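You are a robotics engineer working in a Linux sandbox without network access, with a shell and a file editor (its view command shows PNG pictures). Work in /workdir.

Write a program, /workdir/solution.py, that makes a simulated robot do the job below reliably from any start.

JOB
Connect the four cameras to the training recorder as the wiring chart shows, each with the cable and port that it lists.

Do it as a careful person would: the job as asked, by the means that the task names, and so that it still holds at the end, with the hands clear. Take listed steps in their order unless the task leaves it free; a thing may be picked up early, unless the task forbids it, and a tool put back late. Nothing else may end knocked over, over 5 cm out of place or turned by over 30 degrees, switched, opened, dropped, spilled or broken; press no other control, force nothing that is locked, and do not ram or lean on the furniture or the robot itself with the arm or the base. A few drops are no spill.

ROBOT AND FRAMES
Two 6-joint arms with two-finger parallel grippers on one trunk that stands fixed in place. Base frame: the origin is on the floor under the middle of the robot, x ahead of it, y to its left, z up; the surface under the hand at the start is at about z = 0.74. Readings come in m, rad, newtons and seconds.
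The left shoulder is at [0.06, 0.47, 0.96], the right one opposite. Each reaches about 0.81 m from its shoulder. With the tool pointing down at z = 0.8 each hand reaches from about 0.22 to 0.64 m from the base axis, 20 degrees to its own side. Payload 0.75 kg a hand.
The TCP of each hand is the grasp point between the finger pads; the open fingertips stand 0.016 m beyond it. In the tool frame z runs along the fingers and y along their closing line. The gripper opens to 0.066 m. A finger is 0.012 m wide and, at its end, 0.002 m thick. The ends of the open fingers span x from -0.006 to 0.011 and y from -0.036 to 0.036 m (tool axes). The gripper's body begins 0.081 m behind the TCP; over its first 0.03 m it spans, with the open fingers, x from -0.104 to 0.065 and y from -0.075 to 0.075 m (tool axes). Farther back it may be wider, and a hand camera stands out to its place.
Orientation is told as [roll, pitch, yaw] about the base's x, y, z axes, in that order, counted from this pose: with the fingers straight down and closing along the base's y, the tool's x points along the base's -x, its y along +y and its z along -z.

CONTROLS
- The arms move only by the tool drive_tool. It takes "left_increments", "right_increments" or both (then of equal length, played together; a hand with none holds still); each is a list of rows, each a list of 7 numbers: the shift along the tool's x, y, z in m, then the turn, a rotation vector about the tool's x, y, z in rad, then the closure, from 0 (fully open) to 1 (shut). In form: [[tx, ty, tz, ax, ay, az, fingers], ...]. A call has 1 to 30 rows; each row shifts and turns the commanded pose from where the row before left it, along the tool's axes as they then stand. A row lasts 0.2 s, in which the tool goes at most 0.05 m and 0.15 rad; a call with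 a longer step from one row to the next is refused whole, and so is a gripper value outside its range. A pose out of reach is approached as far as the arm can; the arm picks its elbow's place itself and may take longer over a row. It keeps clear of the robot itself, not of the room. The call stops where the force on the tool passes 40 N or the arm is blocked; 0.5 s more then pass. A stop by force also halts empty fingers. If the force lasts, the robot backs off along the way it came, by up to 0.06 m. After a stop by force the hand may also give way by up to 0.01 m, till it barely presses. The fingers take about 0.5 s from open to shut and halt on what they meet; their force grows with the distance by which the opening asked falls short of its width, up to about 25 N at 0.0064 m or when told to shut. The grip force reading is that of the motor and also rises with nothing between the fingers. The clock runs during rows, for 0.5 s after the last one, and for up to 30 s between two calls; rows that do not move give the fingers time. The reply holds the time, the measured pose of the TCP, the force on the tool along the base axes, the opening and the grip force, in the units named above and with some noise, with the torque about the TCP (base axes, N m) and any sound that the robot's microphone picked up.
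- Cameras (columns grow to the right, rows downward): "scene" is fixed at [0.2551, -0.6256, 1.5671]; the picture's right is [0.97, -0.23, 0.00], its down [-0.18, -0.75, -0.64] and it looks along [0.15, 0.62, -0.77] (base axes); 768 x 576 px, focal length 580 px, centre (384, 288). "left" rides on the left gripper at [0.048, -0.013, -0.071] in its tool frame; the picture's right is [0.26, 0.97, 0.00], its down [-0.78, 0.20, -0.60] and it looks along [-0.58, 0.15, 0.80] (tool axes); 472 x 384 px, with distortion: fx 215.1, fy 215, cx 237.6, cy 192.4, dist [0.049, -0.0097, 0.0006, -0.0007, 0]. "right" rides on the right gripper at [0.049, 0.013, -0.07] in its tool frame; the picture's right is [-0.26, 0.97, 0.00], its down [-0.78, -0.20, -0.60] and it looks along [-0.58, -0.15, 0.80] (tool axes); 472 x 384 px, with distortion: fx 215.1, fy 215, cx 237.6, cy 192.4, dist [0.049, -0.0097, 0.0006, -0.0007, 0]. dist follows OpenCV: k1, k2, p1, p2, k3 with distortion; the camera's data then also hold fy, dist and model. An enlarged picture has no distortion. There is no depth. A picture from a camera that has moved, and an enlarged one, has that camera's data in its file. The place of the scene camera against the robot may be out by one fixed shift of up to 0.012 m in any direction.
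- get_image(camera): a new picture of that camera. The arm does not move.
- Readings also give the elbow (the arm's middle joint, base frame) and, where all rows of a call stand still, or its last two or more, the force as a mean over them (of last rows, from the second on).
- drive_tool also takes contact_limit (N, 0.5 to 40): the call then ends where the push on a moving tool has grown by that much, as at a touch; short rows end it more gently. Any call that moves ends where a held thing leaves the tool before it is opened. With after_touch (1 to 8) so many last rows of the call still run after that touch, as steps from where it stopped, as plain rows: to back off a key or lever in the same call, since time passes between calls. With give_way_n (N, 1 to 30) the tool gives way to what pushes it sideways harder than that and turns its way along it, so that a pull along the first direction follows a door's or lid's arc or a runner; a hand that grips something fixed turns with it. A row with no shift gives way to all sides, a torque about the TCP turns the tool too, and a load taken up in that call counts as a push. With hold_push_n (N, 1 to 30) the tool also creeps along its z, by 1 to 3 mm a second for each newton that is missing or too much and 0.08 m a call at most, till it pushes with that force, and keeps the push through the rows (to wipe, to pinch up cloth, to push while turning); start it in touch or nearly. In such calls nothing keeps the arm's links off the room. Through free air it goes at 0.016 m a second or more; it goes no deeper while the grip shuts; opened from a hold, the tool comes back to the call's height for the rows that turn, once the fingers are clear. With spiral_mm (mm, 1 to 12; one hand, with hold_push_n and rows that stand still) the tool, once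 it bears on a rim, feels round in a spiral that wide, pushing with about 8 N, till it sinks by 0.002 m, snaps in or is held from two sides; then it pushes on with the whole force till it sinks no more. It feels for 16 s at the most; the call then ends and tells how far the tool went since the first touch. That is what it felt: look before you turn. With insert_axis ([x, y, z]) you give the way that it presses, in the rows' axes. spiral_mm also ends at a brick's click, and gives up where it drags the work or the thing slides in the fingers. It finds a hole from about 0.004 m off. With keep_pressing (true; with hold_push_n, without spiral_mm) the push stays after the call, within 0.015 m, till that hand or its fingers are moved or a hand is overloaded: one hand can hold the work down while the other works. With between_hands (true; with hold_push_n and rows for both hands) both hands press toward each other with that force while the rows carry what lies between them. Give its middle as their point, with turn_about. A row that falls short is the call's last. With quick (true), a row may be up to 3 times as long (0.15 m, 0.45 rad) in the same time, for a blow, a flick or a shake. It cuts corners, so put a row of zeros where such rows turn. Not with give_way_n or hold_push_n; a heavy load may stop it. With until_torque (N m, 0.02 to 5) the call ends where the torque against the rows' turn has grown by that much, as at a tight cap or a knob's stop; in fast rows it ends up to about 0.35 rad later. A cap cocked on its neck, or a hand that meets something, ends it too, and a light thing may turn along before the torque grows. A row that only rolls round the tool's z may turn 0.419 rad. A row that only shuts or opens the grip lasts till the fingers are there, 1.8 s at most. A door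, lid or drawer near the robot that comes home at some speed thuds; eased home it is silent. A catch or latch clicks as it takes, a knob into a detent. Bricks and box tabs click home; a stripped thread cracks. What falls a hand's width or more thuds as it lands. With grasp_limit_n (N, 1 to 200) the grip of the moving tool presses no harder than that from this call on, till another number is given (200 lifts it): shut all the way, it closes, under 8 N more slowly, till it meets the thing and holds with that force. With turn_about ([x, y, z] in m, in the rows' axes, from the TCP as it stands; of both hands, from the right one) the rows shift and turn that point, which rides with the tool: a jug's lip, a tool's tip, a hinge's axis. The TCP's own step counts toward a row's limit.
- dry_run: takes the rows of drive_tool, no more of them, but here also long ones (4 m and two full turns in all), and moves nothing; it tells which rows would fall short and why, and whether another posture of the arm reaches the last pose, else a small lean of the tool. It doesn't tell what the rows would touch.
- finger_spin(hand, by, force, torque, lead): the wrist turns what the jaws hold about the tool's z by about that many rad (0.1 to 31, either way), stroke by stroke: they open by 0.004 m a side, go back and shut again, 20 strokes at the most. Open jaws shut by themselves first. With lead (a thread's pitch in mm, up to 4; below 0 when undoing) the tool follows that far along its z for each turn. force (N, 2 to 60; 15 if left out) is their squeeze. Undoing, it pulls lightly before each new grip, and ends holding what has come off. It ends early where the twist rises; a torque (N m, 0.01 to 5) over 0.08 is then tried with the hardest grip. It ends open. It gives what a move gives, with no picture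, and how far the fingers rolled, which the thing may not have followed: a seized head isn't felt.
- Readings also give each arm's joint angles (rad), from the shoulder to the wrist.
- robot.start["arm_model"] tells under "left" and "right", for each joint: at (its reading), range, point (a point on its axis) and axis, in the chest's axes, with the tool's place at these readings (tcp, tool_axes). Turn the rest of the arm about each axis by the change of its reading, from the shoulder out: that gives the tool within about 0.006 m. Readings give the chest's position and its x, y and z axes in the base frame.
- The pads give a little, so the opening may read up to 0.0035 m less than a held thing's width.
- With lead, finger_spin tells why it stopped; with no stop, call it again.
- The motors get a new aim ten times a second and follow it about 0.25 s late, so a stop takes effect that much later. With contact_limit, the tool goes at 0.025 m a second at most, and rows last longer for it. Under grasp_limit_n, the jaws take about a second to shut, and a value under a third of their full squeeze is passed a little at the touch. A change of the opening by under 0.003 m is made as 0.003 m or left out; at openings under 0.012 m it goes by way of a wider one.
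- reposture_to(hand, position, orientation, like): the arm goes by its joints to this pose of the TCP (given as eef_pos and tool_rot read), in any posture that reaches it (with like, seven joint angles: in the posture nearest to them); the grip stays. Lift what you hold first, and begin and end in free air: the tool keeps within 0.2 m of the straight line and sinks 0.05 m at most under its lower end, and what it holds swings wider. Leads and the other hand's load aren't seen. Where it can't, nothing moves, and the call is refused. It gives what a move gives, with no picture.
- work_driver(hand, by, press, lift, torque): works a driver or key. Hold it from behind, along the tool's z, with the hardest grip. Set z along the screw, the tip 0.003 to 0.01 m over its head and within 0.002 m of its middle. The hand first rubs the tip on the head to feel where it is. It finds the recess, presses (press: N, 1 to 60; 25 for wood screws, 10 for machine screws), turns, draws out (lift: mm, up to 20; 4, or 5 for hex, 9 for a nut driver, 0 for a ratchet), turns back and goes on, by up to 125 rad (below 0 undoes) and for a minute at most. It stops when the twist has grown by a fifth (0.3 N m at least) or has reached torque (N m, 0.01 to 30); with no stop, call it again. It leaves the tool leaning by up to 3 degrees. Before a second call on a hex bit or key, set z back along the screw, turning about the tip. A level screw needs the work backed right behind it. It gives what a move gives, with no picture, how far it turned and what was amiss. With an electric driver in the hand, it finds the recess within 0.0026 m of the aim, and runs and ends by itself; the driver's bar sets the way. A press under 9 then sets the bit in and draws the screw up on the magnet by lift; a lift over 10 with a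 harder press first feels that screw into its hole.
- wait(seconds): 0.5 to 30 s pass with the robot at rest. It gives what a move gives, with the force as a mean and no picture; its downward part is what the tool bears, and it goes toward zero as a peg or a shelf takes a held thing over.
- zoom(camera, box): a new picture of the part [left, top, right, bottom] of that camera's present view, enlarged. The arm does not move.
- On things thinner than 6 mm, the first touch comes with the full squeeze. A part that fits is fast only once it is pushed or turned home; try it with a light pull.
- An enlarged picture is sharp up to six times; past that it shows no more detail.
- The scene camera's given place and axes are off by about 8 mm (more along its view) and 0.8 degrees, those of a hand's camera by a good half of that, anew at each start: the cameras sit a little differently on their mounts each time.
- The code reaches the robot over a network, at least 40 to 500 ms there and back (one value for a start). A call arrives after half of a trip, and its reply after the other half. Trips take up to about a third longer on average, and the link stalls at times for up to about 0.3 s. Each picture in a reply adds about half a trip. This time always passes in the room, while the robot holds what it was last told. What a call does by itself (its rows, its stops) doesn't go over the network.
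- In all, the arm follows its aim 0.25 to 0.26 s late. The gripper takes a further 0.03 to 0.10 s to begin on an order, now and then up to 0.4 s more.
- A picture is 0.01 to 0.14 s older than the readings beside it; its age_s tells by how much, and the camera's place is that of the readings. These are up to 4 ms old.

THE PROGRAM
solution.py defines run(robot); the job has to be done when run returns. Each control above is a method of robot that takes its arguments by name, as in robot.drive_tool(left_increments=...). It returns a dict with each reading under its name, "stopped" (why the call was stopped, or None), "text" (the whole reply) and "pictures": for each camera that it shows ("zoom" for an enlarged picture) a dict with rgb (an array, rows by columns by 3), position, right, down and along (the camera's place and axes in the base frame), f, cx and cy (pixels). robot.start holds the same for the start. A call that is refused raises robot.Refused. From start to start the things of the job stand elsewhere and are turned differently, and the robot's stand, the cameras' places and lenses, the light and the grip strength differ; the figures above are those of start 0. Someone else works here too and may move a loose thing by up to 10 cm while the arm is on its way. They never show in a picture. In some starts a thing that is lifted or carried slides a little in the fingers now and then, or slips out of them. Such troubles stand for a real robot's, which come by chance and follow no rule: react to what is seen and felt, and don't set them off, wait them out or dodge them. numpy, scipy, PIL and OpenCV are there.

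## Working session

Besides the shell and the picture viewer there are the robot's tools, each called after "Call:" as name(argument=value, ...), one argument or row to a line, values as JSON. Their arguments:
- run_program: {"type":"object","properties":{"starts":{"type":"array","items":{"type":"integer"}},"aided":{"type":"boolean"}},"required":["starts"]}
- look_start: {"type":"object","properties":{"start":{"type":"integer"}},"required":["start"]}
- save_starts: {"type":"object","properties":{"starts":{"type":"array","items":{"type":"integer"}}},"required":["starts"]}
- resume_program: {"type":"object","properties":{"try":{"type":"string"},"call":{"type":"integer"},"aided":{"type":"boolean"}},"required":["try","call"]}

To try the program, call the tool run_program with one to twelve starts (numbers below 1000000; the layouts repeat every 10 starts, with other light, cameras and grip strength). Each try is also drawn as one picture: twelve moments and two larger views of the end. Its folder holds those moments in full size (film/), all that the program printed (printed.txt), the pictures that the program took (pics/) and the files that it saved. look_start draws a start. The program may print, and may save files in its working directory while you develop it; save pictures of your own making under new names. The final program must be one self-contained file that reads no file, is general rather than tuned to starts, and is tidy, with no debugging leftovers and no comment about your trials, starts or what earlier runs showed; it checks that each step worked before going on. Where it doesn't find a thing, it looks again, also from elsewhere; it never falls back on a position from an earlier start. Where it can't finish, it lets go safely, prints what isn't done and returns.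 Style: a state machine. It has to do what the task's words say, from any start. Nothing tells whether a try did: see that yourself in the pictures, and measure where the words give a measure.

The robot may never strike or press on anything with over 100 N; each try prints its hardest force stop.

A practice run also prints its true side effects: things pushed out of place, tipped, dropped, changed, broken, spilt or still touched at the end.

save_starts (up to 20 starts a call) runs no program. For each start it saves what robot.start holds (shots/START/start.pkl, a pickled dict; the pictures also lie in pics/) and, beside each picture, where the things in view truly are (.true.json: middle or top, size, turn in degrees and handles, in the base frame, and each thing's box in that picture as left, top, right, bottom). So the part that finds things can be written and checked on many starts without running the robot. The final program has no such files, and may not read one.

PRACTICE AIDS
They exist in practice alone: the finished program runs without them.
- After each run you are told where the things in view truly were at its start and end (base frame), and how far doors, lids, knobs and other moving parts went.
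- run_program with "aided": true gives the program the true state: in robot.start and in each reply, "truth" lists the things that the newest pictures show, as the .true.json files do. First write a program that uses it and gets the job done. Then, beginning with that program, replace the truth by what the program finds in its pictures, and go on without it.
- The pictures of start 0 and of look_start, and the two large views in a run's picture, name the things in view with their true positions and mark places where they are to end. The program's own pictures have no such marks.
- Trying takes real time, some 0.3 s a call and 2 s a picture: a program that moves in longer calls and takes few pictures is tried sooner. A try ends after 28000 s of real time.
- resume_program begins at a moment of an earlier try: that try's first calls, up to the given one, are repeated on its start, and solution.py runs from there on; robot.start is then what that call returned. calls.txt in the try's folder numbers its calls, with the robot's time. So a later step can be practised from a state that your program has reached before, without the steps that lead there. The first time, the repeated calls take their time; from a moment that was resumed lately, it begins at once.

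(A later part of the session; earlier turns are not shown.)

```bash
cd /workdir && cat src/60_job.py
```

```text
# ---------------------------------------------------------------- the job

CABLE_COUNT = 4
MOST_PICKS, MOST_TUCKS = 80, 8
CARRY_Z = TABLE_Z + 0.085
LIGHT_PINCH = 3
LOOKOUTS = ((0.49, 0.3), (0.49, 0.04), (0.49, -0.3), (0.49, -0.1), (0.52, 0.2), (0.53, 0.37),
            (0.52, -0.2), (0.53, -0.37), (0.55, 0.01))
WAGGING = (0.02, 0.045, 0, -0.045, -0.02, 0.02, 0.045, 0, -0.045, 0)


class Job:
    """The state machine: each state is a method that returns the next one, or None at the end."""

    def __init__(self, robot):
        readings = dict(robot.start)
        self.hands = [Hand(robot, side, readings) for side in ('left', 'right')]
        self.hand = self.hands[0]
        self.cables, self.sockets, self.sights, self.views = [], [], [], []
        self.lookouts = list(LOOKOUTS)
        self.pick = self.seen = self.held = self.target = None
        self.picks_left, self.tucks_left, self.tries_left = MOST_PICKS, MOST_TUCKS, 0
        self.face_depth, self.leaning = 0.0, None

    def run(self):
        state = self.calibrate
        while state:
            checkpoint(self, state)  #D
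            state = state()

    # ------------------------------------------------------------ helpers

    def park(self, hand):
        return hand.go(tool_pose([0.27, 0.4 * hand.sign, 1.08]))

    @property
    def other(self):
        return self.hands[self.hand is self.hands[0]]

    def use(self, hand):
        if hand is not self.hand:
            self.park(self.hand)
        self.hand = hand
        return hand

    def plan(self, sightings):
        return [pick for sighting in sightings for pick in plan_picks(sighting, self.hands, self.views)]

    @property
    def devices(self):
        return [box for socket in self.sockets if socket.pose for box in socket.boxes]

    def note_sockets(self, view, seen, shift, angle):
        """Add what a picture shows of the sockets, to within so much (m, rad), to what is known."""
        for socket, pose in seen.items():
            socket.pose = socket.pose or pose
            self.sights.append(Sight(self.hand, view, socket, pose, shift, angle))
        if seen:
            reconcile(self.hands, self.sights)
        self.note_obstacles()

    def note_obstacles(self):
        for hand in self.hands:
            hand.obstacles = [STAND] + self.devices

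    @property
    def tip(self):
        """The held plug's tip in the socket's frame: depth, aside and up, in mm."""
        return (self.target.inverse @ self.hand.pose @ self.held)(NOSE_TIP) / MM

    def aimed(self, depth, aside, up):
        """The tool's pose that puts the tip there."""
        return at_socket(self.target, self.held, depth * MM, aside * MM, up * MM)

    def push(self, poses, inward, upward=0.0):
        """Follow the poses with the tip pushing (N); False if the arm was stopped."""
        return self.hand.follow(poses, self.target.R @ [inward, 0, upward], self.held(NOSE_TIP), 0) is not None

    def shove(self, way, limit, done):
        """Wag the plug inward (way 1) or outward (-1) until done(), with more force, up to limit(), where it stalls."""
        force = 5
        for _ in range(20):
            if done() or force > limit():
                break
            depth, aside, up = self.tip
            self.push([self.aimed(depth + way * 0.45 * (k + 1), aside, up) @ Pose(R=turn(Z * wag * 0.6))
                       for k, wag in enumerate(WAGGING[:5] + (0,))], way * force)
            dbg('shove', way * force, np.round(self.tip, 1), np.round(self.target.step_to(self.hand.pose @ self.held)[3:] / DEG, 1), self.hand.readings[self.hand.side + '_ft_force'])  #D
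            force += 1 if way * (self.tip[0] - depth) > 1.6 else 4
        self.hand.relax()
        return done()

    def well_held(self):
        """Whether the fingers hold the boot squarely by its sides, so that it can be plugged in."""
        offset = self.pick.grip.held.step_to(self.held)
        return (abs(self.hand.width - BOOT_WIDTH + MM) < 1.3 * MM and abs(offset[3]) < 5 * DEG and offset[2] > -4 * MM
                and self.pick.grip.tilt == self.pick.final.tilt and insertion_cost(self.hand, self.pick.socket, self.held) < np.inf)

    def fit_held(self, view, least_share, wide=False):
        """Measure how the plug sits between the fingers; True if it shows there."""
        model = plug_model(self.pick.cable, view.near_finger)
        starts = [np.zeros(6)]
        if wide:
            starts += [np.r_[x * MM, 0, z * MM, 0, pitch, 0] for x, z, pitch in lattice([-5, 0, 5], [0, -4], [-0.25, 0, 0.25, 0.5])]
            starts += [np.r_[0, 0, 0, roll, 0, 0] for roll in (-0.75, -0.4, 0.4, 0.75, 1.57)]
            starts += [self.held.step_to(self.pick.grip.tool.inverse)]
        fit = max((fit_edges(view, model, view.tool @ self.held.nudged(start), [3 * MM] * 3 + [0.08, 0.15, 0.08],
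                             (14, 10, 7, 5, 3, 2, 2)) for start in starts), key=lambda fit: fit.count)
        dbg('held', fit.count, round(fit.share, 2), fmt(self.pick.grip.held.inverse @ view.tool.inverse @ fit.pose), 'w', self.hand.width)  #D
        shot(view, 'held', fit.pose)  #D
        if fit.share < 0.7 and not wide:
            return self.fit_held(view, least_share, True)
        if fit.share < least_share or fit.count < 40:
            return False
        self.held = view.tool.inverse @ fit.pose
        return True

    def measure_loose(self, rough, zoom, shift, span):
        """Measure the picked cable's plug near a rough pose, and note its roll. Gives the picture, the pose that
        the plug would have if it lay flat at its height, and its pitch; None if it does not show."""
        cable = self.pick.cable
        view = self.hand.look(rough(BOOT_MIDDLE), zoom)
        fit = fit_plug(view, cable, rough, shift, span, self.seen)
        dbg('lying' if zoom < 3 else 'high', fit.count, round(fit.share, 2), fmt(fit.pose))  #D
        shot(view, 'lying' if zoom < 3 else 'high', fit.pose)  #D
        if fit.share < 0.35:
            return None
        self.seen, cable.roll = fit.pose, roll_of(fit.pose)
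        flat = level(fit.pose(BOOT_MIDDLE) - Z * rise_for(cable.roll), fit.pose.heading) @ Pose(-BOOT_MIDDLE)
        return view, flat, np.clip(-fit.pose.R[2, 0], -0.3, 0.3)

    def fit_lying(self, shift, span):
        """Measure the plug just below the fingers anew; the picture, or None if it does not show."""
        pick, measured = self.pick, self.measure_loose(self.pick.plug, 2.8, shift, span)
        if measured is None:
            return None
        view, flat, pitch = measured
        pick.sighting.pose = flat
        pick.plug = flat @ pitched(pitch) if can_take(self.hand, flat @ pitched(pitch), pick.grip, 0) else flat
        return view

    def look_down(self, point):
        """A picture of the bench around a point, from high above it; None if the hand does not get there."""
        hand = self.hand
        lean = np.arctan2(max(0.08 - point[1] * hand.sign, -0.02), 0.4)
        hand.open_to(FULL_OPENING, 0)
        if not hand.go(hand.vantage(point - Y * hand.sign * 0.05, 0.42, 10 * DEG, 0, lean + 7 * DEG)):
            return None
        return hand.look(point + X * 0.03, 2.0)

    def pinch_cable(self, cable, spot, grip):
        """Come down on a stretch of cable in steps, finding it anew, and pinch it.
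        Gives its pose and the tool's, or None if the fingers do not hold it."""
        hand = self.hand
        spot, over, down = (spot @ Pose(BOOT_MIDDLE), *(Pose(-BOOT_MIDDLE) @ grip.placed(opening) for opening in (0.02, 4 * MM)))
        for height, reach in ((0.05, 0.015), (0.018, 0.007)):
            hand.open_to(0.02 if height < 0.03 else FULL_OPENING, 0)
            if not hand.go((spot @ over).shifted(Z * height)):
                return None
            view = hand.look(spot.t, 2.4)
            spot = find_cable(view, cable, spot, reach)
            shot(view, 'tug', *[spot @ Pose(-BOOT_MIDDLE)] if spot else [])  #D
            if spot is None:
                return None
        tool = spot @ over
        hand.place(tool.shifted(Z * 0.011), 1.5 * MM, 2)
        hand.place(tool.shifted(-Z * 2 * MM), 2 * MM, 2)
        if grip.roll:
            tool = spot @ down
            hand.follow([tool.shifted(-Z * 2 * MM)], -Z * 3, rest=0)
        hand.pinch()
        dbg('tug width', hand.width, hand.readings[hand.side + '_grip_force'], np.round(hand.pose.step_to(tool) * 1e3, 1))  #D
        return (spot, tool) if 1.5 * MM < hand.width < 9 * MM else None

    def open_gently(self):
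        """Open the fingers in small steps, so that they push no other cable aside, and raise them."""
        if self.hand.width < 0.022:
            self.hand.open_to(0.018)
            self.hand.open_to(0.024)
        self.hand.glide(self.hand.pose.shifted(Z * 0.02))

    def leave(self):
        """Let go and take the fingers out from among the cables."""
        self.open_gently()
        self.hand.glide(backed(self.hand.pose, 0.03), 0.02)

    def set_down(self, places, takers):
        """Bring the plug down at the best of the places, if possible rolled back toward lying flat, and where it suits
        one of the takers, each a hand with a grip. Gives the place, and whether it got there."""
        hand = self.hand
        roll = 0 if self.pick.tail else self.pick.grip.held.step_to(self.held)[3]
        best = np.clip(roll, -35 * DEG, 35 * DEG) * (abs(roll) < 60 * DEG)
        ways = sorted(((cost + 3 * abs(mended - best) + 9 * (not wanted), place, mended, wanted) for cost, place in places
                       for mended in {best, 0} for wanted in (takers, [])), key=lambda way: way[0])
        cost, place, mended, _ = next((way for way in ways if can_leave(hand, self.held @ rolled(way[2] - roll), way[1], way[3])),
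                                      (0, self.pick.plug, 0, []))
        say('lay down', 'back' if place is self.pick.plug else '', fmt(place), 'cost', round(cost, 1), 'mend', round(mended / DEG), len(_))  #D
        tool = (place @ (self.held @ rolled(mended - roll)).inverse).shifted(Z * (MM + 8 * MM * abs(mended)))
        return place, hand.go(tool.shifted(Z * 0.02), CARRY_Z - 0.02) and hand.glide(tool, 6 * MM)

    # ------------------------------------------------------------ getting to know the place

    def calibrate(self):
        self.park(self.hands[1])
        for hand in self.hands:
            self.use(hand).open_to(FULL_OPENING)
            for x, y, z in ((0.33, 0.12, 0.93), (0.3, 0.25, 0.88), (0.33, 0.04, 0.88), (0.3, 0.4, 0.9)):
                if hand.go(tool_pose([x, y * hand.sign, z], 0, -12 * DEG)) and hand.calibrate():
                    break
            dbg('calibrated', hand.side, fmt(hand.offset), hand.white)  #D
        return self.read_chart

    def read_chart(self):
        """Both hands look at the chart; its level bars also tell how each is twisted."""
        rows = []
        for hand in self.hands[::-1]:
            self.use(hand)
            for y, z in ((0, 0.995), (0, 0.95), (0, 1.05), (0.1, 1.0), (-0.1, 1.0), (0, 0.9), (0, 1.12)):
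                if not hand.go(hand.vantage(np.array([0.7, y, z]), 0.48, 88 * DEG)):
                    continue
                seen, slants = chart_rows(hand.look(np.array([0.7, y, z - 0.04]), 1.5))
                rows += [row for row in seen if all(abs(wrap(row[1] - known[1])) > 10 * DEG for known in rows)]
                dbg('chart', hand.side, np.array([row[1] for row in seen]) / DEG, np.array(slants) / DEG)  #D
                if len(slants) > 1:
                    tool, J = hand.chain.forward(hand.joints)
                    hand.bias[5] -= np.median(slants) * (J[3:, 5] @ tool.R[:, 2])
                    if len(rows) >= CABLE_COUNT:
                        break
        self.cables = [Cable(row, [other[1] for other in rows]) for row in rows]
        self.sockets = [socket for cable in self.cables for socket in cable.sockets]
        return self.find_devices if len(rows) > 1 else self.finish

    def find_devices(self):
        """Look along the bench until every socket has shown."""
        while self.lookouts and not all(socket.pose for socket in self.sockets):
            point = np.array([*self.lookouts.pop(0), SOCKET_Z + 0.01])
            hand = self.use(self.hands[int(point[1] < 0)])
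            if not hand.go(hand.vantage(point, 0.34, 57 * DEG)):
                continue
            for aside in (Y * 0.08, -Y * 0.08):
                view = hand.look(point + aside, 2.4)
                faces = [Pose(point + aside + X * depth) for depth in (-0.05, 0, 0.05)]
                seen = identify_sockets(view, self.sockets, faces, (0.16, 0.05))
                dbg('far', point[1], [socket.name for socket in seen])  #D
                self.note_sockets(view, seen, 12 * MM, 4 * DEG)
        return self.measure_sockets

    def measure_sockets(self):
        """Each hand looks closely, from two sides, at the cameras' sockets and the recorder's ports on its side."""
        wanted = [socket for socket in self.sockets if socket.pose and not socket.measured]
        for hand in self.hands[::-1]:
            looked = set()
            for socket in sorted(wanted, key=lambda s: -s.pose.t[1] * hand.sign):
                for wish in (20, -20) if socket.pose.t[1] * hand.sign > -0.1 else ():
                    for pose in islice(hand.close_vantages(socket.pose.t, wish * hand.sign), 0, 9, 3):
                        if (socket, wish) in looked or not self.use(hand).go(pose):
                            continue
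                        view = hand.look(socket.pose(Z * (-0.008 if socket.framed else 0.012)), 2.3)
                        seen = identify_sockets(view, self.sockets, [socket.pose], (0.06, 0.035))
                        dbg('near', hand.side, [(s.name, fmt(p)) for s, p in seen.items()])  #D
                        self.note_sockets(view, seen, 0.7 * MM, 0.6 * DEG)
                        for other in seen:
                            other.measured = True
                            looked.add((other, wish))
        dbg('sockets', [(s.name, fmt(s.pose)) for s in self.sockets if s.pose])  #D
        for socket in self.sockets:
            socket.pose = socket.pose if socket.measured else None
        self.sights = [sight for sight in self.sights if sight.socket.measured]
        return self.find_devices if self.lookouts and not all(s.measured for s in self.sockets) else self.survey

    # ------------------------------------------------------------ fetching a plug

    def survey(self):
        """Look over the bench and choose the next plug. The cameras come first, so that no loose end is dragged
        under the recorder's leads, and first of all those whose cables might be swept over the bench's front edge."""
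        cables = [cable for cable in self.cables if cable.open_sockets]
        if self.hand.readings['time_s'] > globals().get('TIME_CAP', 1400): return self.finish  #D
        if not cables or self.picks_left <= 0:
            return self.check_stand
< truncated lines 282-375 >
        """The other hand closes in on the hanging plug in steps, measuring it anew, and pinches it."""
        pick, giver, taker, grip = self.pick, self.hand, self.other, self.pick.final
        self.hand, plug, lean = taker, self.seen, roll_of(self.seen)
        taker.obstacles = taker.obstacles + gripper_boxes(giver.pose)
        taker.open_to(0.05, 0)
        reached = taker.go(backed(plug @ grip.tool, HOVER))
        for zoom, shift, span, distance in ((2.2, 0.04, 28, 0.045), (2.8, 0.015, 12, 0.022), (2.8, 6 * MM, 4, 0)):
            if reached and self.measure_loose(plug, zoom, shift, span):
                askew = np.clip(half_wrap(roll_of(self.seen) - lean), -12 * DEG, 12 * DEG)
                plug = self.seen @ rolled(lean + askew - np.arctan2(*self.seen.R[2, 1:]))
                taker.open_to(0.03 + distance / 3, 0)
                tool = backed(plug @ grip.tool, distance)
                reached = taker.can(tool) and taker.place(tool, 1.5 * MM + distance, 2)
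            else:
                reached = False
        if reached:
            taker.pinch()
        dbg('taken', reached, taker.width)  #D
        if reached and taker.width > 7 * MM:
            pick.hand, pick.grip, pick.tail, self.held = taker, grip, 0, grip.held
            pick.plug = level(np.r_[plug.t[:2], LYING_Z], plug.heading)
        else:
            self.hand = giver
        self.other.obstacles = self.other.obstacles + gripper_boxes(self.hand.pose)
        self.other.open_to(0.03)
        self.other.glide(backed(self.other.pose, 0.09), 0.02)
        self.park(self.other)
        self.note_obstacles()
        return self.lay_down if pick.tail else self.lift

    def grasp(self):
        """Come down on the plug in steps, measuring it anew, and pinch it."""
        pick, hand, grip = self.pick, self.hand, self.pick.grip
        dbg('grasp', pick.socket.name, grip.name, fmt(pick.plug))  #D
        if not hand.go(backed(pick.plug @ grip.tool, 0.045)):
            return self.let_go
        planned, view = grip.cost_at(pick.cable.roll), self.fit_lying(0.015, 12)
        if view is None:
            return self.let_go
        if self.tries_left >= 0 and (grip.cost_at(pick.cable.roll) > planned + 3 or pick.cable.on_edge and abs(grip.roll) < 40 * DEG):
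            hand.glide(backed(hand.pose, 0.04))
            return self.choose
        covered, opening, back = grip.fitted(view, other_things(view, pick.cable, pick.plug), pick.plug)
        tool = grip.placed(opening, back, pick.cable.roll)
        dbg('opening', opening, back, covered)  #D
        hand.open_to(opening, 0)
        if not hand.glide((pick.plug @ tool).shifted(Z * 0.014)) or self.fit_lying(5 * MM, 4) is None:
            return self.let_go
        hand.place((pick.plug @ tool).shifted(Z * 0.011), 1.5 * MM, 2)
        hand.place(pick.plug @ tool, 1.5 * MM, 2)
        dbg('down', np.round(hand.pose.step_to(pick.plug @ tool) * 1e3, 1))  #D
        if hand.pose.distance(pick.plug @ tool)[0] > 4 * MM:
            hand.glide((pick.plug @ tool).shifted(Z * 7 * MM))
            hand.open_to(grip.span + 3 * MM)
            hand.glide(pick.plug @ tool, 3 * MM)
            hand.relax()
            dbg('down again', np.round(hand.pose.step_to(pick.plug @ tool) * 1e3, 1))  #D
        if grip.roll:
            hand.follow([pick.plug @ grip.placed(BOOT_WIDTH - 3 * MM, back, pick.cable.roll)], -Z * 3, rest=0)
        hand.pinch()
        self.held = grip.held @ Pose(X * back) @ rolled(np.round((pick.cable.roll - grip.roll) / (90 * DEG)) * 90 * DEG)
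        return self.lift

    def lift(self):
        """Raise the plug, out from under the stand first, and see how it is held."""
        hand = self.hand
        dbg('width', hand.width)  #D
        if hand.width < 7 * MM:
            return self.let_go
        self.pick.socket.begun = True
        out = X * max(0, STAND_X + 0.03 - (hand.pose @ self.held)(NOSE_TIP)[0])
        hand.move([hand.pose.shifted(out * share + Z * up) for share, up in ((0.5, 0.006), (1, 0.012), (1, 0.025))])
        seen = self.fit_held(hand.look((hand.pose @ self.held)(-X * 8 * MM), 4), 0.45)
        self.tries_left = 4
        if not self.pick.final:
            return self.lay_down
        return self.carry if seen and self.well_held() else self.regrip

    def regrip(self):
        """Set the plug down and take it anew. One that a twisted cable would roll over stays lightly pinched
        and pressed on the bench while the fingers slide over it."""
        pick, hand = self.pick, self.hand
        pick.regrips_left -= 1
        if pick.regrips_left < 0 or hand.width < BOOT_HEIGHT or (hand.width > BOOT_WIDTH + MM and pick.cable.twisted):
            return self.lay_down
        say('regrip')  #D
        place, reached = self.set_down(nearby_places(pick, self.views), [(hand, pick.final)])
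        if not reached:
            return self.let_go
        pick.plug, pick.grip = level(np.r_[(hand.pose @ self.held).t[:2], LYING_Z], place.heading), pick.final
        if not pick.cable.twisted:
            self.open_gently()
            hand.open_to(FULL_OPENING, 0)
            return self.grasp
        hand.pinch(LIGHT_PINCH)
        hand.follow(hand.pose.line_to((pick.plug @ pick.grip.tool).shifted(-Z * MM), 2 * MM, 0.06), -Z * 6, rest=2)
        dbg('slid', np.round(hand.pose.step_to(pick.plug @ pick.grip.tool) / np.repeat([MM, DEG], 3), 1), hand.width)  #D
        hand.relax()
        hand.pinch()
        self.held = pick.grip.held
        return self.lift

    def lay_down(self):
        """Put the plug where it is easier to take, for this hand or the other."""
        place, _ = self.set_down(resting_places(self.pick, self.views), next_takers(self.pick, self.hands))
        self.pick.cable.laid.append(place.t)
        return self.let_go

    def give_up(self):
        """This hand does not get the plug in as it holds it now."""
        say('give up')  #D
        self.pick.socket.setbacks[self.hand.side] += 1
        return self.lay_down

    def let_go(self):
        """Leave the plug; a way that has left it where it was will not be the first choice again."""
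        say('let go')  #D
        self.pick.cable.tried.append((self.pick.origin, self.pick.tail))
        self.leave()
        return self.survey

    # ------------------------------------------------------------ plugging in

    def carry(self):
        hand = self.hand
        self.target = self.pick.socket.pose
        if hand.go(at_socket(self.target, self.held, -0.04, 0, 0.01), CARRY_Z):
            return self.align
        return self.give_up

    def align(self):
        """Close in on the socket, low and a little to its side so that the camera sees both it and the plug."""
        hand, socket = self.hand, self.pick.socket
        self.tries_left -= 1
        for gap, aside in ((26, 6), (11, 4)):
            if not hand.glide(self.aimed(-gap, -aside * hand.sign, -3)):
                return self.give_up
            view = hand.look(((hand.pose @ self.held).t + self.target.t) / 2, 3.4)
            if hand.width < 7 * MM:
                return self.let_go
            if gap > 20 and not self.fit_held(view, 0.55):
                return self.give_up
            if gap > 20 and not self.well_held():
                return self.regrip
            plug = view.tool @ self.held
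            hidden = view.fingers | grow(view.mask(plug(NOSE), plug(BOOT)) | view.coloured & (view.saturation > 0.3), 3)
            places = match_sockets(view, self.target, socket.framed, hidden, [(gap / 2 + 2) * MM] * 2)
            fit = fit_edges(view, socket_model(socket.framed, hidden), places[0][1],
                            [8 * MM] * 3 + [0.015] * 3, (6, 4, 3, 2)) if places else Fit(self.target)
            dbg('socket', places and round(places[0][0], 2), fit.count, round(fit.share, 2), fmt(fit.pose), 'tip', np.round((fit.pose.inverse @ plug)(NOSE_TIP) * 1e3, 1))  #D
            shot(view, 'align', plug, socket=fit.pose)  #D
            if fit.share > 0.6:
                self.note_sockets(view, {socket: fit.pose}, 0.4 * MM, 10 * DEG)
                self.target = Pose(self.sights[-1].pose.t, socket.pose.R)
            elif gap > 20:
                return self.align if self.tries_left > 0 else self.give_up
        return self.enter

    def enter(self):
        """Touch the face just above the socket, and wag the tip down over it until it slips in."""
        hand = self.hand
        hand.heard, self.face_depth = '', 0.0
        hand.move([self.aimed(-8, 0, 6.5), self.aimed(-5.5, 0, 5.5), self.aimed(-3, 0, 4.5)])
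        trace = [self.tip]  #D
        if hand.follow([self.aimed(-0.5, 0, 4), self.aimed(1.2, 0, 3.5)], rest=0) is None:
            return self.withdraw
        trace += [self.tip]  #D
        self.push([self.aimed(1.2, 0, 3.5)], 2.5)
        trace += [self.tip]  #D
        self.face_depth = np.clip(self.tip[0], -1.5, 2.8)
        for goal in (-0.3, -0.3, -1.3, 1.2):
            depth, aside, up = self.tip
            if depth > self.face_depth + (1.8 if up < 2.5 else 4):
                break
            self.push([self.aimed(self.face_depth + 1.2 * share, aside * (1 - share), up + (goal - up) * share)
                       @ Pose(R=turn(Z * wag)) for share, wag in zip(np.linspace(0.1, 1, 10), WAGGING)],
                      2.5, np.clip(goal - up, -0.5, 0.5))
            trace += [self.tip]  #D
        dbg('enter', *np.round(trace, 1))  #D
        return self.seat

    def seat(self):
        """Push straight on until the latch is heard; hard only where the plug is well in."""
        home = self.shove(1, lambda: np.clip(3 * (self.tip[0] - self.face_depth), 8, 30) * (self.tip[0] < 24),
                          lambda: 'snap' in self.hand.heard or 'click' in self.hand.heard)
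        if home:
            self.shove(1, lambda: 22, lambda: self.tip[0] - self.face_depth > SEATED_DEPTH / MM - 0.8)
            depth, aside, up = self.tip
            self.push([self.aimed(depth + step, aside, up) for step in (1, 2)], 8)
            dbg('pressed', np.round(self.tip, 1))  #D
            self.hand.relax()
        return self.release if home else self.withdraw

    def withdraw(self):
        """Draw the plug back for another try."""
        hand = self.hand
        say('not home', np.round(self.tip, 1))  #D
        shot(hand.look(self.target.t, 4), 'stuck', hand.pose @ self.held, socket=self.target)  #D
        if not self.shove(-1, lambda: 30, lambda: self.tip[0] < self.face_depth + 2):
            self.tries_left -= 1
            return self.seat if self.tries_left > 0 else self.let_go
        hand.follow(hand.pose.line_to(self.aimed(-12, *self.tip[1:]), 4 * MM, 0.1))
        return self.align if self.tries_left > 0 else self.give_up

    def release(self):
        hand, socket = self.hand, self.pick.socket
        say('home', socket.name, np.round(self.tip, 1), 'face', round(self.face_depth, 1))  #D
        socket.filled, socket.cable.laid, socket.cable.roll = True, [], 0.0
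        hand.open_to(0.024)
        hand.follow(hand.pose.line_to(backed(hand.pose, 0.03), 0.01, 0.1) + [backed(hand.pose, 0.05), backed(hand.pose, 0.07)])
        return self.survey

    # ------------------------------------------------------------ ending

    def check_stand(self):
        """Look back along the foot of the stand for a loop of cable that leans on it."""
        self.note_obstacles()
        for hand in sorted(self.hands, key=lambda hand: hand is not self.hand):
            point = STAND_FOOT + Y * 0.16 * hand.sign
            poses = (hand.vantage(point, distance, slope * DEG, heading * DEG)
                     for heading, distance, slope in product((180, 160, -160, 140, -140), (0.24, 0.2), (68, 60)))
            self.use(hand).open_to(FULL_OPENING, 0)
            if not any(hand.go(pose) for pose in islice((pose for pose in poses if hand.can(pose, 0.012)), 4)):
                continue
            view = hand.look(point, 1.1)
            shot(view, 'back')  #D
            for cable in self.cables:
                apex = leaning_point(view, cable)
                if apex is not None:
                    self.leaning = cable, apex
                    return self.tuck if self.tucks_left > 0 else self.inspect
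        self.leaning = None
        return self.inspect

    def tuck(self):
        """Draw a leaning loop off the stand by one of its legs, and let it back, low, into the gap underneath."""
        (cable, apex), self.tucks_left = self.leaning, self.tucks_left - 1
        hand = self.use(self.hands[int(apex[1] < 0)])
        view = self.look_down(np.array([STAND_X + 0.08, apex[1], TABLE_Z]))
        ways = leg_pinches(view, cable, hand, apex) if view else []
        if not ways:
            return self.check_stand
        _, spot, grip = min(ways, key=lambda way: way[0])
        say('tuck', cable.name, fmt(spot), grip.name)  #D
        shot(view, 'tuck', spot)  #D
        cable.tried.append((spot.t, None))
        pinched = self.pinch_cable(cable, spot, grip)
        if pinched:
            spot, tool = pinched
            away = spot.R[:, 0] * np.sign(spot.R[0, 0])
            dipped = Pose(spot.t + Z * 2 * MM, turn(np.cross(away, Z) * 10 * DEG)) @ tool.shifted(-spot.t)
            hand.relax()
            for backs in ((0.01, 0.02, 0.03, 0.04), np.arange(0.035, -0.001, -0.005)):
                hand.move(list(takewhile(lambda pose: hand.can(pose, 0), (dipped.shifted(away * back) for back in backs))) or [hand.pose])
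        self.leave()
        return self.check_stand

    def inspect(self):
        """See that every plug is still in its socket."""
        unchecked = [socket for socket in self.sockets if socket.filled]
        for socket in sorted(unchecked, key=lambda s: -s.pose.t[1] * self.hand.sign):
            hand = self.hands[int(socket.pose.t[1] < 0)]
            for pose in islice(hand.close_vantages(socket.pose.t), 0, 12, 3):
                if socket in unchecked and self.use(hand).go(pose):
                    hand.open_to(FULL_OPENING)
                    view = hand.look(socket.pose(BOOT_MIDDLE), 2.0)
                    shot(view, 'inspect', socket.pose)  #D
                    unchecked = [other for other in unchecked if not shows_plug(view, other)]
        for socket in unchecked:
            say('unplugged', socket.name)  #D
            socket.filled = False
        return self.survey if any(cable.open_sockets for cable in self.cables) and self.picks_left > 0 else self.finish

    def finish(self):
        for hand in self.hands:
            self.park(hand)
        if len(self.cables) < CABLE_COUNT:
            print(f'Not done: only {len(self.cables)} rows of the chart could be read.')
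        for socket in self.sockets:
            if not socket.filled:
                print(f'Not done: {socket.name} is not connected.')
        if self.leaning:
            print(f'Not done: the {self.leaning[0].name} cable may still lean on the stand.')


def run(robot):
    Job(robot).run()
```

```bash
cd /workdir && sed -n 272,380p src/60_job.py
```

```text
    # ------------------------------------------------------------ fetching a plug

    def survey(self):
        """Look over the bench and choose the next plug. The cameras come first, so that no loose end is dragged
        under the recorder's leads, and first of all those whose cables might be swept over the bench's front edge."""
        cables = [cable for cable in self.cables if cable.open_sockets]
        if self.hand.readings['time_s'] > globals().get('TIME_CAP', 1400): return self.finish  #D
        if not cables or self.picks_left <= 0:
            return self.check_stand
        self.picks_left -= 1
        self.note_obstacles()
        middle = np.mean([socket.pose.t[0] for socket in self.sockets if socket.pose]) - 0.17
        due = [cable.open_sockets[0] for cable in cables]
        due = [socket for socket in due if socket.begun] or [socket for socket in due if not socket.framed] or due
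        self.views, picks, own = [], [], self.hand.sign
        for x, y in ((0, 0.11), (0, -0.11), (-0.1, 0), (0.08, 0), (0, 0.34), (-0.1, 0.25), (0, 0.55),
                     (0, -0.34), (-0.1, -0.25), (0, -0.55)):
            point = np.array([middle + x, y * own, TABLE_Z])
            self.use(self.hands[int(point[1] < 0)] if abs(y) > 0.2 else self.hand)
            view = self.look_down(point)
            if view is None:
                continue
            self.views.append(view)
            sightings = [plug for cable in cables for plug in loose_plugs(self.views, cable, self.devices)]
            dbg('survey', self.hand.side, x, y * own, [(s.cable.name, round(s.doubt, 1), *np.round(s.pose.t[:2], 3), round(s.pose.heading / DEG)) for s in sightings])  #D
            shot(self.views[-1], 'survey', *[s.pose for s in sightings])  #D
            picks += self.plan(sightings)
            if len(self.views) > 1 and any(pick.socket in due and pick.doubt < 4 for pick in picks):
                break
        else:
            picks += self.plan([end for socket in due for view in self.views for end in hidden_ends(view, socket.cable)])
            dbg('hidden', sorted({(p.cable.name, *np.round(p.origin[:2], 2)) for p in picks}))  #D
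        if not picks:
            self.picks_left -= 10
            return self.inspect
        self.pick = min(picks, key=lambda pick: pick.cost)
        self.tries_left = 3
        return self.tug if self.pick.tail else self.approach

    def approach(self):
        """Hover over the plug, and find it in the closer view."""
        pick, hand = self.pick, self.use(self.pick.hand)
        say('pick', pick.socket.name, hand.side, pick.grip.name, f'direct{pick.final.tilt}' if pick.final else f'relay{pick.tail}', np.round(pick.plug.t[:2], 3), round(pick.plug.heading / DEG), round(pick.cost, 1))  #D
        hand.open_to(FULL_OPENING, 0)
        if not hand.go(pick.hover):
            return self.let_go
        view = hand.look(pick.plug(BOOT_MIDDLE), 1.7)
        self.views.append(view)
        sightings = sorted(loose_plugs(self.views, pick.cable, self.devices, pick.plug),
                           key=lambda sighting: np.linalg.norm(sighting.pose.t - pick.plug.t))[:1]
        shot(view, 'hover', *[s.pose for s in sightings])  #D
        dbg('hover', [round(s.doubt, 1) for s in sightings])  #D
        if not sightings:
            pick.tail = None
            return self.let_go
        pick.sighting, measured = sightings[0], self.measure_loose(sightings[0].pose, 4, 5 * MM, 4)
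        if measured:
            pick.sighting.pose = measured[1]
        return self.choose

    def choose(self):
        """Choose the hand and the grip by what has just been seen of the plug."""
        pick, hand, picks = self.pick, self.hand, self.plan([self.pick.sighting])
        if not picks:
            pick.tail = None
            return self.let_go
        self.pick = min(picks, key=lambda other: other.cost + (7.5 - 2 * self.tries_left) * (other.hand is not hand))
        self.pick.regrips_left, self.tries_left = pick.regrips_left, self.tries_left - 1
        shift, angle = pick.hover.distance(self.pick.hover)
        if self.pick.tail:
            return self.tug
        if self.pick.hand is not hand or ((angle > 0.7 or shift > 0.08) and self.tries_left > 0):
            return self.approach if self.tries_left >= 0 else self.let_go
        return self.grasp

    def tug(self):
        """Pinch the cable behind a plug that cannot be taken itself, and draw the plug out along it.
        The pinch is so light that a cable that is fast somewhere slides through it."""
        pick, hand = self.pick, self.use(self.pick.hand)
        say('tug', pick.socket.name, hand.side, pick.tail, pick.grip.name, np.round(pick.plug.t[:2], 3), fmt(pick.spot), round(pick.cost, 1))  #D
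        pinched = self.pinch_cable(pick.cable, pick.spot, pick.grip)
        if pinched is None:
            return self.let_go
        spot, tool = pinched
        pick.socket.begun = True
        self.held = tool.inverse @ spot @ Pose(X * pick.tail * 0.01 - CONE_END)
        hand.glide(tool.shifted(Z * 6 * MM))
        pick.cable.roll = np.clip(pick.cable.roll, -60 * DEG, 60 * DEG)
        if pick.handover:
            return self.hold_out
        hand.pinch(LIGHT_PINCH)
        way = [tool.shifted(Z * 0.008 - spot.R[:, 0] * back) for back in np.arange(0, 0.081, 0.01)]
        hand.move(list(takewhile(hand.can, way)) or way[:1])
        pick.plug = level((hand.pose @ self.held).t, spot.heading)
        return self.lay_down

    def hold_out(self):
        """Hold the cable up aslant, so that the other hand gets at the sides of its plug."""
        self.seen, tool, self.pick.final = self.pick.handover
        say('hold out', fmt(self.seen), self.pick.final.name)  #D
        return self.take_over if self.hand.go(tool, CARRY_Z) else self.lay_down

    def take_over(self):
        """The other hand closes in on the hanging plug in steps, measuring it anew, and pinches it."""
        pick, giver, taker, grip = self.pick, self.hand, self.other, self.pick.final
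        self.hand, plug, lean = taker, self.seen, roll_of(self.seen)
        taker.obstacles = taker.obstacles + gripper_boxes(giver.pose)
        taker.open_to(0.05, 0)
```

```bash
cd /workdir && cat src/55_plan.py
```

```text
# ---------------------------------------------------------------- choosing what to take, and how

SEATED_DEPTH = NOSE_LENGTH
HOVER = 0.11
TAILS = (1, 3, 5, 7, 9, 12, 15, 18, 22, 26)


class Grip:
    """A way to pinch a lying plug or cable: the fingers tilted along it, skewed across it and rolled
    about it. Shutting them squares it up."""

    def __init__(self, tilt, skew=0, roll=0, best_tilt=25):
        self.tilt, self.skew, self.roll, self.square = tilt, skew, roll * DEG, skew == 0 and roll == 0
        self.R = turn(Z * skew * DEG) @ turn(X * roll * DEG) @ turn(-Y * tilt * DEG) @ FINGERS_DOWN
        self.span = BOOT_WIDTH / np.cos(skew * DEG) + 10 * MM * abs(np.tan(skew * DEG))
        self.cost = abs(tilt - best_tilt) / 12 + (abs(skew) / 18) ** 1.3 + (abs(roll) / 20) ** 1.3
        self.tool = self.placed(self.span + 10 * MM)
        self.held = self.tool.inverse if self.square else Grip(tilt).held
        self.name = (tilt, skew, roll)  #D

    def cost_at(self, roll):
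        """What the grip costs on a plug that is rolled so far, or on a cable (None).
        Fingers far askew would jam on a plug's edges, and pass over a cable."""
        if roll is None:
            return self.cost + 6 * (abs(self.roll) > 20 * DEG)
        askew = abs(wrap(4 * (roll - self.roll))) / 4
        return self.cost + (askew / (14 * DEG)) ** 1.3 + 3 * (abs(half_wrap(roll - self.roll)) > 45 * DEG) + 20 * (askew > 24 * DEG)

    def placed(self, opening, back=0.0, roll=0.0):
        """The tool, its fingertips just over the bench, in the frame that the plug would have if it were not rolled."""
        tips = np.vstack([finger_corners(side, opening, 0)[:4] for side in (1, -1)]) @ self.R.T
        height, closing = 1.2 * MM - BOOT_HEIGHT / 2 - tips[:, 2].min(), self.R[:, 1]
        middle = BOOT_MIDDLE - X * back - tips.mean(0)
        middle += closing * closing[2] * (rise_for(roll) - height - tips[:, 2].mean()) / (1 - closing[2] ** 2)
        return Pose([middle[0], middle[1], height], self.R)

    def fitted(self, view, others, plug):
        """The opening and the place along the plug that keep the fingertips clearest of other things:
        the share of their way that is covered, the opening, and how far back from the boot's middle."""
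        ways = []
        for margin, back in product((12 * MM, 9 * MM, 6 * MM), (0, 3 * MM, 6 * MM, -3 * MM * (self.tilt > 22))):
            opening = self.span + margin
            sweep = lattice(np.linspace(-6.5, 6.5, 7) * MM, np.linspace(-1, 1, 25) * (opening / 2 + 3.5 * MM), [0]) @ self.R.T
            covered = view.read(others, view.project(plug(sweep * [1, 1, 0] + BOOT_MIDDLE - [back, 0, 2 * MM]))).mean()
            ways.append((covered + 3 * abs(back) - 3 * margin, covered, opening, back))
        return min(ways)[1:]


PLUG_GRIPS = [Grip(tilt, skew, roll) for tilt, skew, roll in product(
    (25, 32, 40, 21, 17, 8, -5, -20, -35), (0, 15, -15, 30, -30, 42, -42, 54, -54), (0, 9, -9, 17, -17, 26, -26, 35, -35, 44, -44, 53, -53, 62, -62))
    if abs(tilt) + abs(roll) < 68]
CABLE_GRIPS = [Grip(*angles, 8) for angles in product((8, 25, -12, -30), (0, 25, -25), (0, 12, -12, 24, -24, 36, -36))]
HANDOVERS = {sign: [level(place, heading * DEG) @ pitched(pitch * DEG) @ rolled(-sign * lean * DEG)
                    for place in lattice(np.arange(0.32, 0.45, 0.04), np.arange(-0.16, 0.17, 0.04), [TABLE_Z + 0.07])
                    for heading, pitch, lean in lattice(range(-30, 31, 15), (0, 15, 30), (45, 35, 55, 25))] for sign in (1, -1)}


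def backed(tool, distance):
    return tool @ Pose(-Z * distance)


def at_socket(socket_pose, held, depth, aside=0.0, up=0.0):
    """The tool's pose that puts the held plug's tip that deep into a socket."""
    return socket_pose @ Pose([depth - NOSE_LENGTH, aside, up]) @ held.inverse


def insertion_cost(hand, socket, held, spare=0.0):
    """How awkward it is to plug in with the plug held so; infinite where the hand cannot."""
    home, before = (at_socket(socket.pose, held, depth) for depth in (SEATED_DEPTH, -0.04))
    if not (hand.can(home, spare / 2, spare) and hand.can(before, spare, spare)):
        return np.inf
    stretch = np.linalg.norm(home(-Z * WRIST_TO_TCP) - hand.chain.shoulder)
    return (100 * max(0, stretch - 0.545) + 12 * max(0, 0.25 - hand.posture(before)[4])
            + 2 * socket.setbacks[hand.side])


def inserters(socket, hands):
    """The hands and square grips that serve for a socket, with how much worse each is than the best."""
    costs = {(hand, grip): grip.cost + insertion_cost(hand, socket, grip.held, 2 * MM)
             + sum(3 * np.isinf(insertion_cost(hand, socket, grip.held @ pitched(slip))) for slip in (-3 * DEG, 3 * DEG))
             for hand in hands for grip in PLUG_GRIPS if grip.square}
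    return {way: cost - min(costs.values()) for way, cost in costs.items() if cost < np.inf}


def can_take(hand, plug, grip, spare=4 * MM):
    return ((plug @ grip.tool)(GRIPPER_BODY)[:, 2].min() > TABLE_Z + 8 * MM
            and all(hand.can(backed(plug @ grip.tool, distance), 3 * MM + spare, spare) for distance in (0, 0.04, HOVER)))


def other_things(view, cable, plug):
    """Where the picture shows cables, other than the plug (or the stretch of cable) at that pose."""
    own = grow(view.mask(*(plug(solid) for solid in (BOOT, CONE, NOSE, STUB))), 1 + 0.7 * MM * view.scale(plug.t))
    return np.float32(view.coloured & ~(own & grow(cable.pixels(view), 2)))


class Sighting:
    """A cable's loose end, with the trail behind it and how doubtful it is: the pose of its plug or, where that
    is hidden, of the last that shows of the cable. mate is the cable's other plug, if that shows too."""

    def __init__(self, cable, pose, trail, doubt, hidden=False):
        self.cable, self.pose, self.trail, self.doubt = cable, pose, trail, doubt
        self.hidden, self.mate = hidden, None


def on_bench(view, point):
    """Where on the bench a point above it seems to lie."""
    return view.hit(view.project(point), Z * LYING_Z, Z)


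def bench_points(view, chosen):
    """The points on the bench behind those of the chosen pixels that are vivid."""
    pixels = np.argwhere((chosen & (view.saturation > VIVID) & ~view.fingers)[::3, ::3])
    return view.hit(pixels[:, ::-1] * 3, Z * LYING_Z, Z)


def loose_plugs(views, cable, devices, expected=None):
    """The cable's loose plugs that the last of the pictures shows; seated ones and mirror images are left out."""
    view, sightings = views[-1], []
    plugs = find_plugs(view, cable)
    if expected:
        plugs.append(best_heading(view, plug_evidence(view, cable), expected(BOOT_MIDDLE),
                                  expected.heading + np.arange(-12, 13, 4) * DEG, 0.015))
    seated = [on_bench(view, seat(way * BOOT_MIDDLE)) for seat in cable.seats for way in (1, -1)]
    for score, pose in plugs:
        middle = pose(BOOT_MIDDLE)
        apart = 0.008 + 0.035 * np.linalg.norm(middle - view.camera.t)
        if clearance(devices, middle[None]) < 0 or any(np.linalg.norm(middle - seat) < apart for seat in seated):
            continue
        fit = fit_plug(view, cable, pose, 3 * MM, 0)
        if fit.share > 0.4:
            trail = max((trace_cable(seen, plug_evidence(seen, cable), pose, 28) for seen in views), key=len)
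            doubt = 8 * max(0, 0.85 - score) + 10 * max(0, 0.8 - fit.share)
            sightings.append(Sighting(cable, pose, trail, doubt))
    sightings.sort(key=lambda sighting: sighting.doubt)
    sightings = [sighting for k, sighting in enumerate(sightings) if all(
        np.linalg.norm(sighting.pose(BOOT_MIDDLE) - other.pose(BOOT_MIDDLE)) > 12 * MM for other in sightings[:k])]
    sightings = sightings[:len(cable.open_sockets)]
    if len(sightings) == 2:
        sightings[0].mate, sightings[1].mate = sightings[1].pose, sightings[0].pose
    return sightings


def cable_trails(view, cable):
    """Trails along all that shows of a cable, in both directions."""
    evidence, points = plug_evidence(view, cable), bench_points(view, cable.pixels(view))
    trails = [trace_cable(view, evidence, level(point, heading * DEG) @ Pose(-CONE_END), 65)
              for point in points[::len(points) // 10 + 1] for heading in range(0, 360, 60)]
    return sorted((trail for trail in trails if len(trail) > 8), key=len, reverse=True)


def hidden_ends(view, cable):
    """The places where the cable ends or passes out of sight, other than at a seated plug."""
    starts = [level(on_bench(view, seat(CONE_END)), seat.heading) @ Pose(-CONE_END) for seat in cable.seats]
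    legs = [pose.t for start in starts for pose in trace_cable(view, plug_evidence(view, cable), start, 15)]
    legs, ends = cKDTree([np.zeros(3)] + legs), []
    for trail in cable_trails(view, cable):
        end, *back = (pose @ level([0, 0, 0], np.pi) for pose in trail[::-1])
        at_rim = view.read(view.fingers, view.project(end(FEELER + X * 0.035)), 1).max() > 0
        seated = (legs.query([pose.t for pose in back[:10]])[0] < 7 * MM).sum() > 3
        to_seat = any(np.linalg.norm(end(X * 0.07) - seat(CONE_END)) < 0.08 for seat in cable.seats)
        if not seated and all(np.linalg.norm(end.t - other.pose.t) > 0.03 for other in ends):
            ends.append(Sighting(cable, end, back[2:], 6 - len(back) / 10 + 7 * at_rim + 9 * to_seat, hidden=True))
    return sorted(ends, key=lambda end: end.doubt)[:2]


def shows_plug(view, socket):
    """Whether the picture shows the cable's plug standing in the socket."""
    if not view.inside(view.project(socket.pose(BOOT))).all():
        return False
    own = socket.cable.pixels(view)
    boot = view.mask(socket.pose(BOOT)) & ~view.fingers & (own | ~view.coloured)
    dbg('shows', socket.name, round(own[boot].mean(), 2), boot.sum())  #D
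    return boot.sum() > 500 and own[boot].mean() > 0.6


def leaning_point(view, cable):
    """Where the cable shows against the face of the stand, or None."""
    vivid = np.uint8(cable.pixels(view) & (view.saturation > 1.2 * VIVID) & ~view.fingers)
    pixels = np.argwhere(cv2.morphologyEx(vivid, cv2.MORPH_OPEN, np.ones((3, 3))))[:, ::-1]
    points = view.hit(pixels[view.ray(pixels)[:, 0] < 0], STAND_FOOT, X)
    points = points[(np.abs(points - STAND_FOOT - Z * 0.033) < [1, 0.45, 0.034]).all(1)]
    dbg('lean', cable.name, len(points), np.round(points.max(0), 3) if len(points) else '')  #D
    return np.median(points, 0) if len(points) > 15 else None


def leg_pinches(view, cable, hand, apex):
    """The ways to pinch a leg of the cable's loop a little before its apex, as (cost, spot, grip)."""
    spots = [pose @ Pose(-BOOT_MIDDLE) for trail in cable_trails(view, cable)[:4] for pose in trail[2:-2]
             if np.linalg.norm(pose.t - apex) < 0.17]
    grips = sorted((grip for grip in CABLE_GRIPS if not grip.roll), key=lambda grip: grip.cost)
    return [(grip.cost + 30 * grip.fitted(view, other_things(view, cable, spot), spot)[0] + 3 * abs(spot.R[1, 0])
             + 50 * abs(spot(BOOT_MIDDLE)[0] - STAND_X - 0.075)
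             + sum(2 * (np.linalg.norm(place - spot.t) < 0.04) for place, _ in cable.tried), spot, grip)
            for spot in spots for grip in islice((grip for grip in grips if can_take(hand, spot, grip)), 1)]


class Pick:
    """A plan to take a plug for a socket: by its boot, or by its cable so many centimetres behind it (tail).
    final is the grip with which the same hand plugs it in; without one the plug is only moved to a better place."""

    def __init__(self, sighting, socket, hand, grip, spot, tail, cost, final=None):
        self.socket, self.hand, self.grip, self.spot, self.tail, self.final = socket, hand, grip, spot, tail, final
        self.sighting, self.handover, self.regrips_left = sighting, None, 2
        self.plug, self.cable, self.trail = sighting.pose, sighting.cable, [] if tail else sighting.trail
        self.origin, self.hover = self.plug.t, backed(spot @ grip.tool, HOVER)
        self.doubt = sighting.doubt + sum(1.5 + 4 * (way in (tail, None)) for place, way in self.cable.tried
                                          if np.linalg.norm(place - self.origin) < 0.03)
        self.cost = cost + self.doubt + (tail and 4 + tail / 4) + (0 if final else 3 + 2 * len(self.cable.laid))
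        self.cost += sum(socket.setbacks.values()) + 12 * np.linalg.norm(socket.pose.t - self.origin)
        ahead = self.origin[0] + (sighting.mate or self.plug).t[0]
        self.cost += 0 if socket.begun else 170 - 60 * ahead if socket.framed else 30 + 60 * ahead
        other, = (s for s in self.cable.sockets if s is not socket)
        if sighting.mate and other.pose:
            mate_on_left = self.plug.inverse(sighting.mate.t)[1] > 0
            self.cost += 8 * (mate_on_left != (other.pose.t[1] > socket.pose.t[1]))


def plan_picks(sighting, hands, views):
    """All ways to go on with a loose end toward its cable's next socket. A plug on its edge is best taken
    well back along its cable, by a hand that can pass it to the other."""
    spots = {tail: sighting.trail[tail] @ Pose(-BOOT_MIDDLE) for tail in TAILS if tail < len(sighting.trail) - 1}
    socket, on_edge = sighting.cable.open_sockets[0], sighting.cable.on_edge and not sighting.hidden
    ways, picks = inserters(socket, hands), []
    for tail, spot in (spots if sighting.hidden else {0: sighting.pose, **spots}).items():
        view = max(views, key=lambda view: view.scale(spot.t) * (view.read(view.fingers, view.project(spot(BOOT)), 1).max() < 1))
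        others, roll = other_things(view, sighting.cable, spot), None if tail else sighting.cable.roll
        grips = sorted(CABLE_GRIPS if tail else PLUG_GRIPS, key=lambda grip: grip.cost_at(roll))[:250]
        passing = on_edge and 5 <= tail <= 12
        for hand, other in (hands, hands[::-1]) if ways else ():
            for grip in islice((grip for grip in grips if can_take(hand, spot, grip)), 3 if passing else 1 if tail else 14):
                cost = grip.cost_at(roll) + 30 * grip.fitted(view, others, spot)[0]
                picks.append(Pick(sighting, socket, hand, grip, spot, tail, cost + 6 * on_edge))
                if passing and not grip.skew:
                    picks[-1].handover = handover(picks[-1], other)
                    picks[-1].cost -= 11 - picks[-1].handover[2].cost if picks[-1].handover else 0
                finals = {square: more - square.cost if square.tilt == grip.tilt else more + 2
                          for (inserter, square), more in ways.items() if inserter is hand}
                if finals and not tail and abs(half_wrap(roll - grip.roll)) < 45 * DEG:
                    final = min(finals, key=finals.get)
                    picks.append(Pick(sighting, socket, hand, grip, spot, tail, cost + finals[final], final))
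    return picks


def next_takers(pick, hands):
    """The hands that serve well for the pick's socket, with the grips in which they would take the plug.
    A twisted cable rolls its plug back the same way wherever that is laid."""
    return [(hand, min((grip for grip in PLUG_GRIPS if grip.tilt == square.tilt), key=lambda grip: grip.cost_at(pick.cable.roll)))
            for (hand, square), cost in inserters(pick.socket, hands).items() if cost < 1.2]


def room_around(pick, views):
    """A function that tells how far other cables, and the seated end of its own, stay from the plug at some place."""
    points = [np.zeros(3)] + [bench_points(view, ~pick.cable.pixels(view)) for view in views]
    for view, seat in product(views, pick.cable.seats):
        own = bench_points(view, pick.cable.pixels(view))
        points.append(own[np.linalg.norm(own - seat.t, axis=1) < 0.12])
    others, plug = cKDTree(np.vstack(points)), lattice([-0.025, -0.01, 0.01], [0], [0])
    return lambda place: others.query(place(plug))[0].min()


def overreach(pick, place):
    """The cost of taking the plug so far from its cable's seated end that it might pull on that."""
    return sum(100 * max(0, np.linalg.norm(place.t - seat.t) - max(0.45, np.linalg.norm(pick.origin - seat.t)))
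               for seat in pick.cable.seats)


def resting_places(pick, views):
    """Places to leave the plug at, each with its cost: best clear, on the way to its socket, and with the cable
    drawn out straight behind it. Turning the plug the wrong way round would curl the cable up."""
    def cost(place):
        pull, shift = place(-X * 0.05) - anchor, np.linalg.norm(place.t - pick.plug.t)
        curl = abs(place.heading - chord - wrap(np.arctan2(pull[1], pull[0]) - chord)) / (40 * DEG)
        return (10 * abs(shift - 0.05) + 6 * np.linalg.norm(place.t - pick.socket.pose.t)
                + (30 + 60 * abs(pick.cable.roll)) * max(0, 0.12 - np.linalg.norm(pull)) + 120 * max(0, 0.04 - room(place)) + curl * min(curl, 3)
                + overreach(pick, place) + sum(40 * max(0, 0.08 - np.linalg.norm(place.t - earlier)) for earlier in pick.cable.laid))

    trail = [pick.plug @ Pose(CONE_END)] + pick.trail[1:14]
    anchor, room = trail[-1](-X * 0.01 * (14 - len(trail))), room_around(pick, views)
    way = np.unwrap([pose.heading for pose in trail])[-1]
    chord = way + wrap(np.arctan2(*(pick.plug.t - anchor)[1::-1]) - way)
    places = [level([x, y, LYING_Z], heading * DEG) for x, y, heading in lattice(
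        np.arange(0.27, 0.46, 0.02), np.arange(-0.36, 0.37, 0.02), np.arange(-120, 121, 15))]
    return [(cost(place), place) for place in places]


def nearby_places(pick, views):
    """Places to press the plug on the bench at, each with its cost: best just clear, and near where it lay."""
    room, shifts = room_around(pick, views), np.arange(-0.15, 0.151, 0.015)
    places = [(20 * np.hypot(x, y) + abs(angle) / 40, level(np.r_[pick.plug.t[:2] + [x, y], LYING_Z], pick.plug.heading + angle * DEG))
              for x, y, angle in lattice(shifts, shifts, np.arange(-90, 91, 15))]
    return [(cost + 400 * max(0, 0.018 - room(place)), place) for cost, place in places]


def handover(pick, taker):
    """A way to pass on the plug of a pinched cable in the air, near where it lay, with each hand leaning to its own side:
    the plug's pose, the giver's and the taker's grip. None if there is none."""
    def cost(plug):
        return (20 * np.linalg.norm((plug.t - pick.origin) * [1, 1, 2]) + overreach(pick, plug) + abs(plug.heading) / 0.5
                + 3 * abs(plug.R[2, 0]))

    giver = rolled(-pick.cable.roll + np.pi * (pick.cable.roll * taker.sign > 0)) @ Pose(
        CONE_END - BOOT_MIDDLE - X * pick.tail * 0.01) @ pick.grip.tool
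    ways = inserters(pick.socket, [taker])
    grips = [grip for _, grip in sorted(ways, key=ways.get) if clearance(gripper_boxes(giver), grip.tool(GRIPPER)) > 0.022]
    plugs = [plug for plug in HANDOVERS[taker.sign] if grips and (plug @ giver).R[2, 2] < -0.3
             and pick.hand.can(plug @ giver, 0.012, 4 * MM) and clearance(taker.obstacles, plug(NOSE)) > 0.03]
    return next(((plug, plug @ giver, grip) for grip, plug in product(grips, sorted(plugs, key=cost)) if all(
        can_take(taker, plug @ Pose(R=turn(Z * sway)), grip, 8 * MM) for sway in (-10 * DEG, 10 * DEG))), None)


def can_leave(hand, held, place, takers):
    """Whether the hand can set the plug down there, and one of the takers, if any are named, can have it."""
    tool = place @ held.inverse
    return (clearance(hand.obstacles, place(np.array([NOSE_TIP, CONE_END]) + Z * 0.025)) > 0.03
            and all(hand.can(tool.shifted(Z * z), 0.012, 4 * MM) for z in (0, 0.06))
            and (not takers or any(can_take(taker, place, grip, 0.012) for taker, grip in takers)))
```

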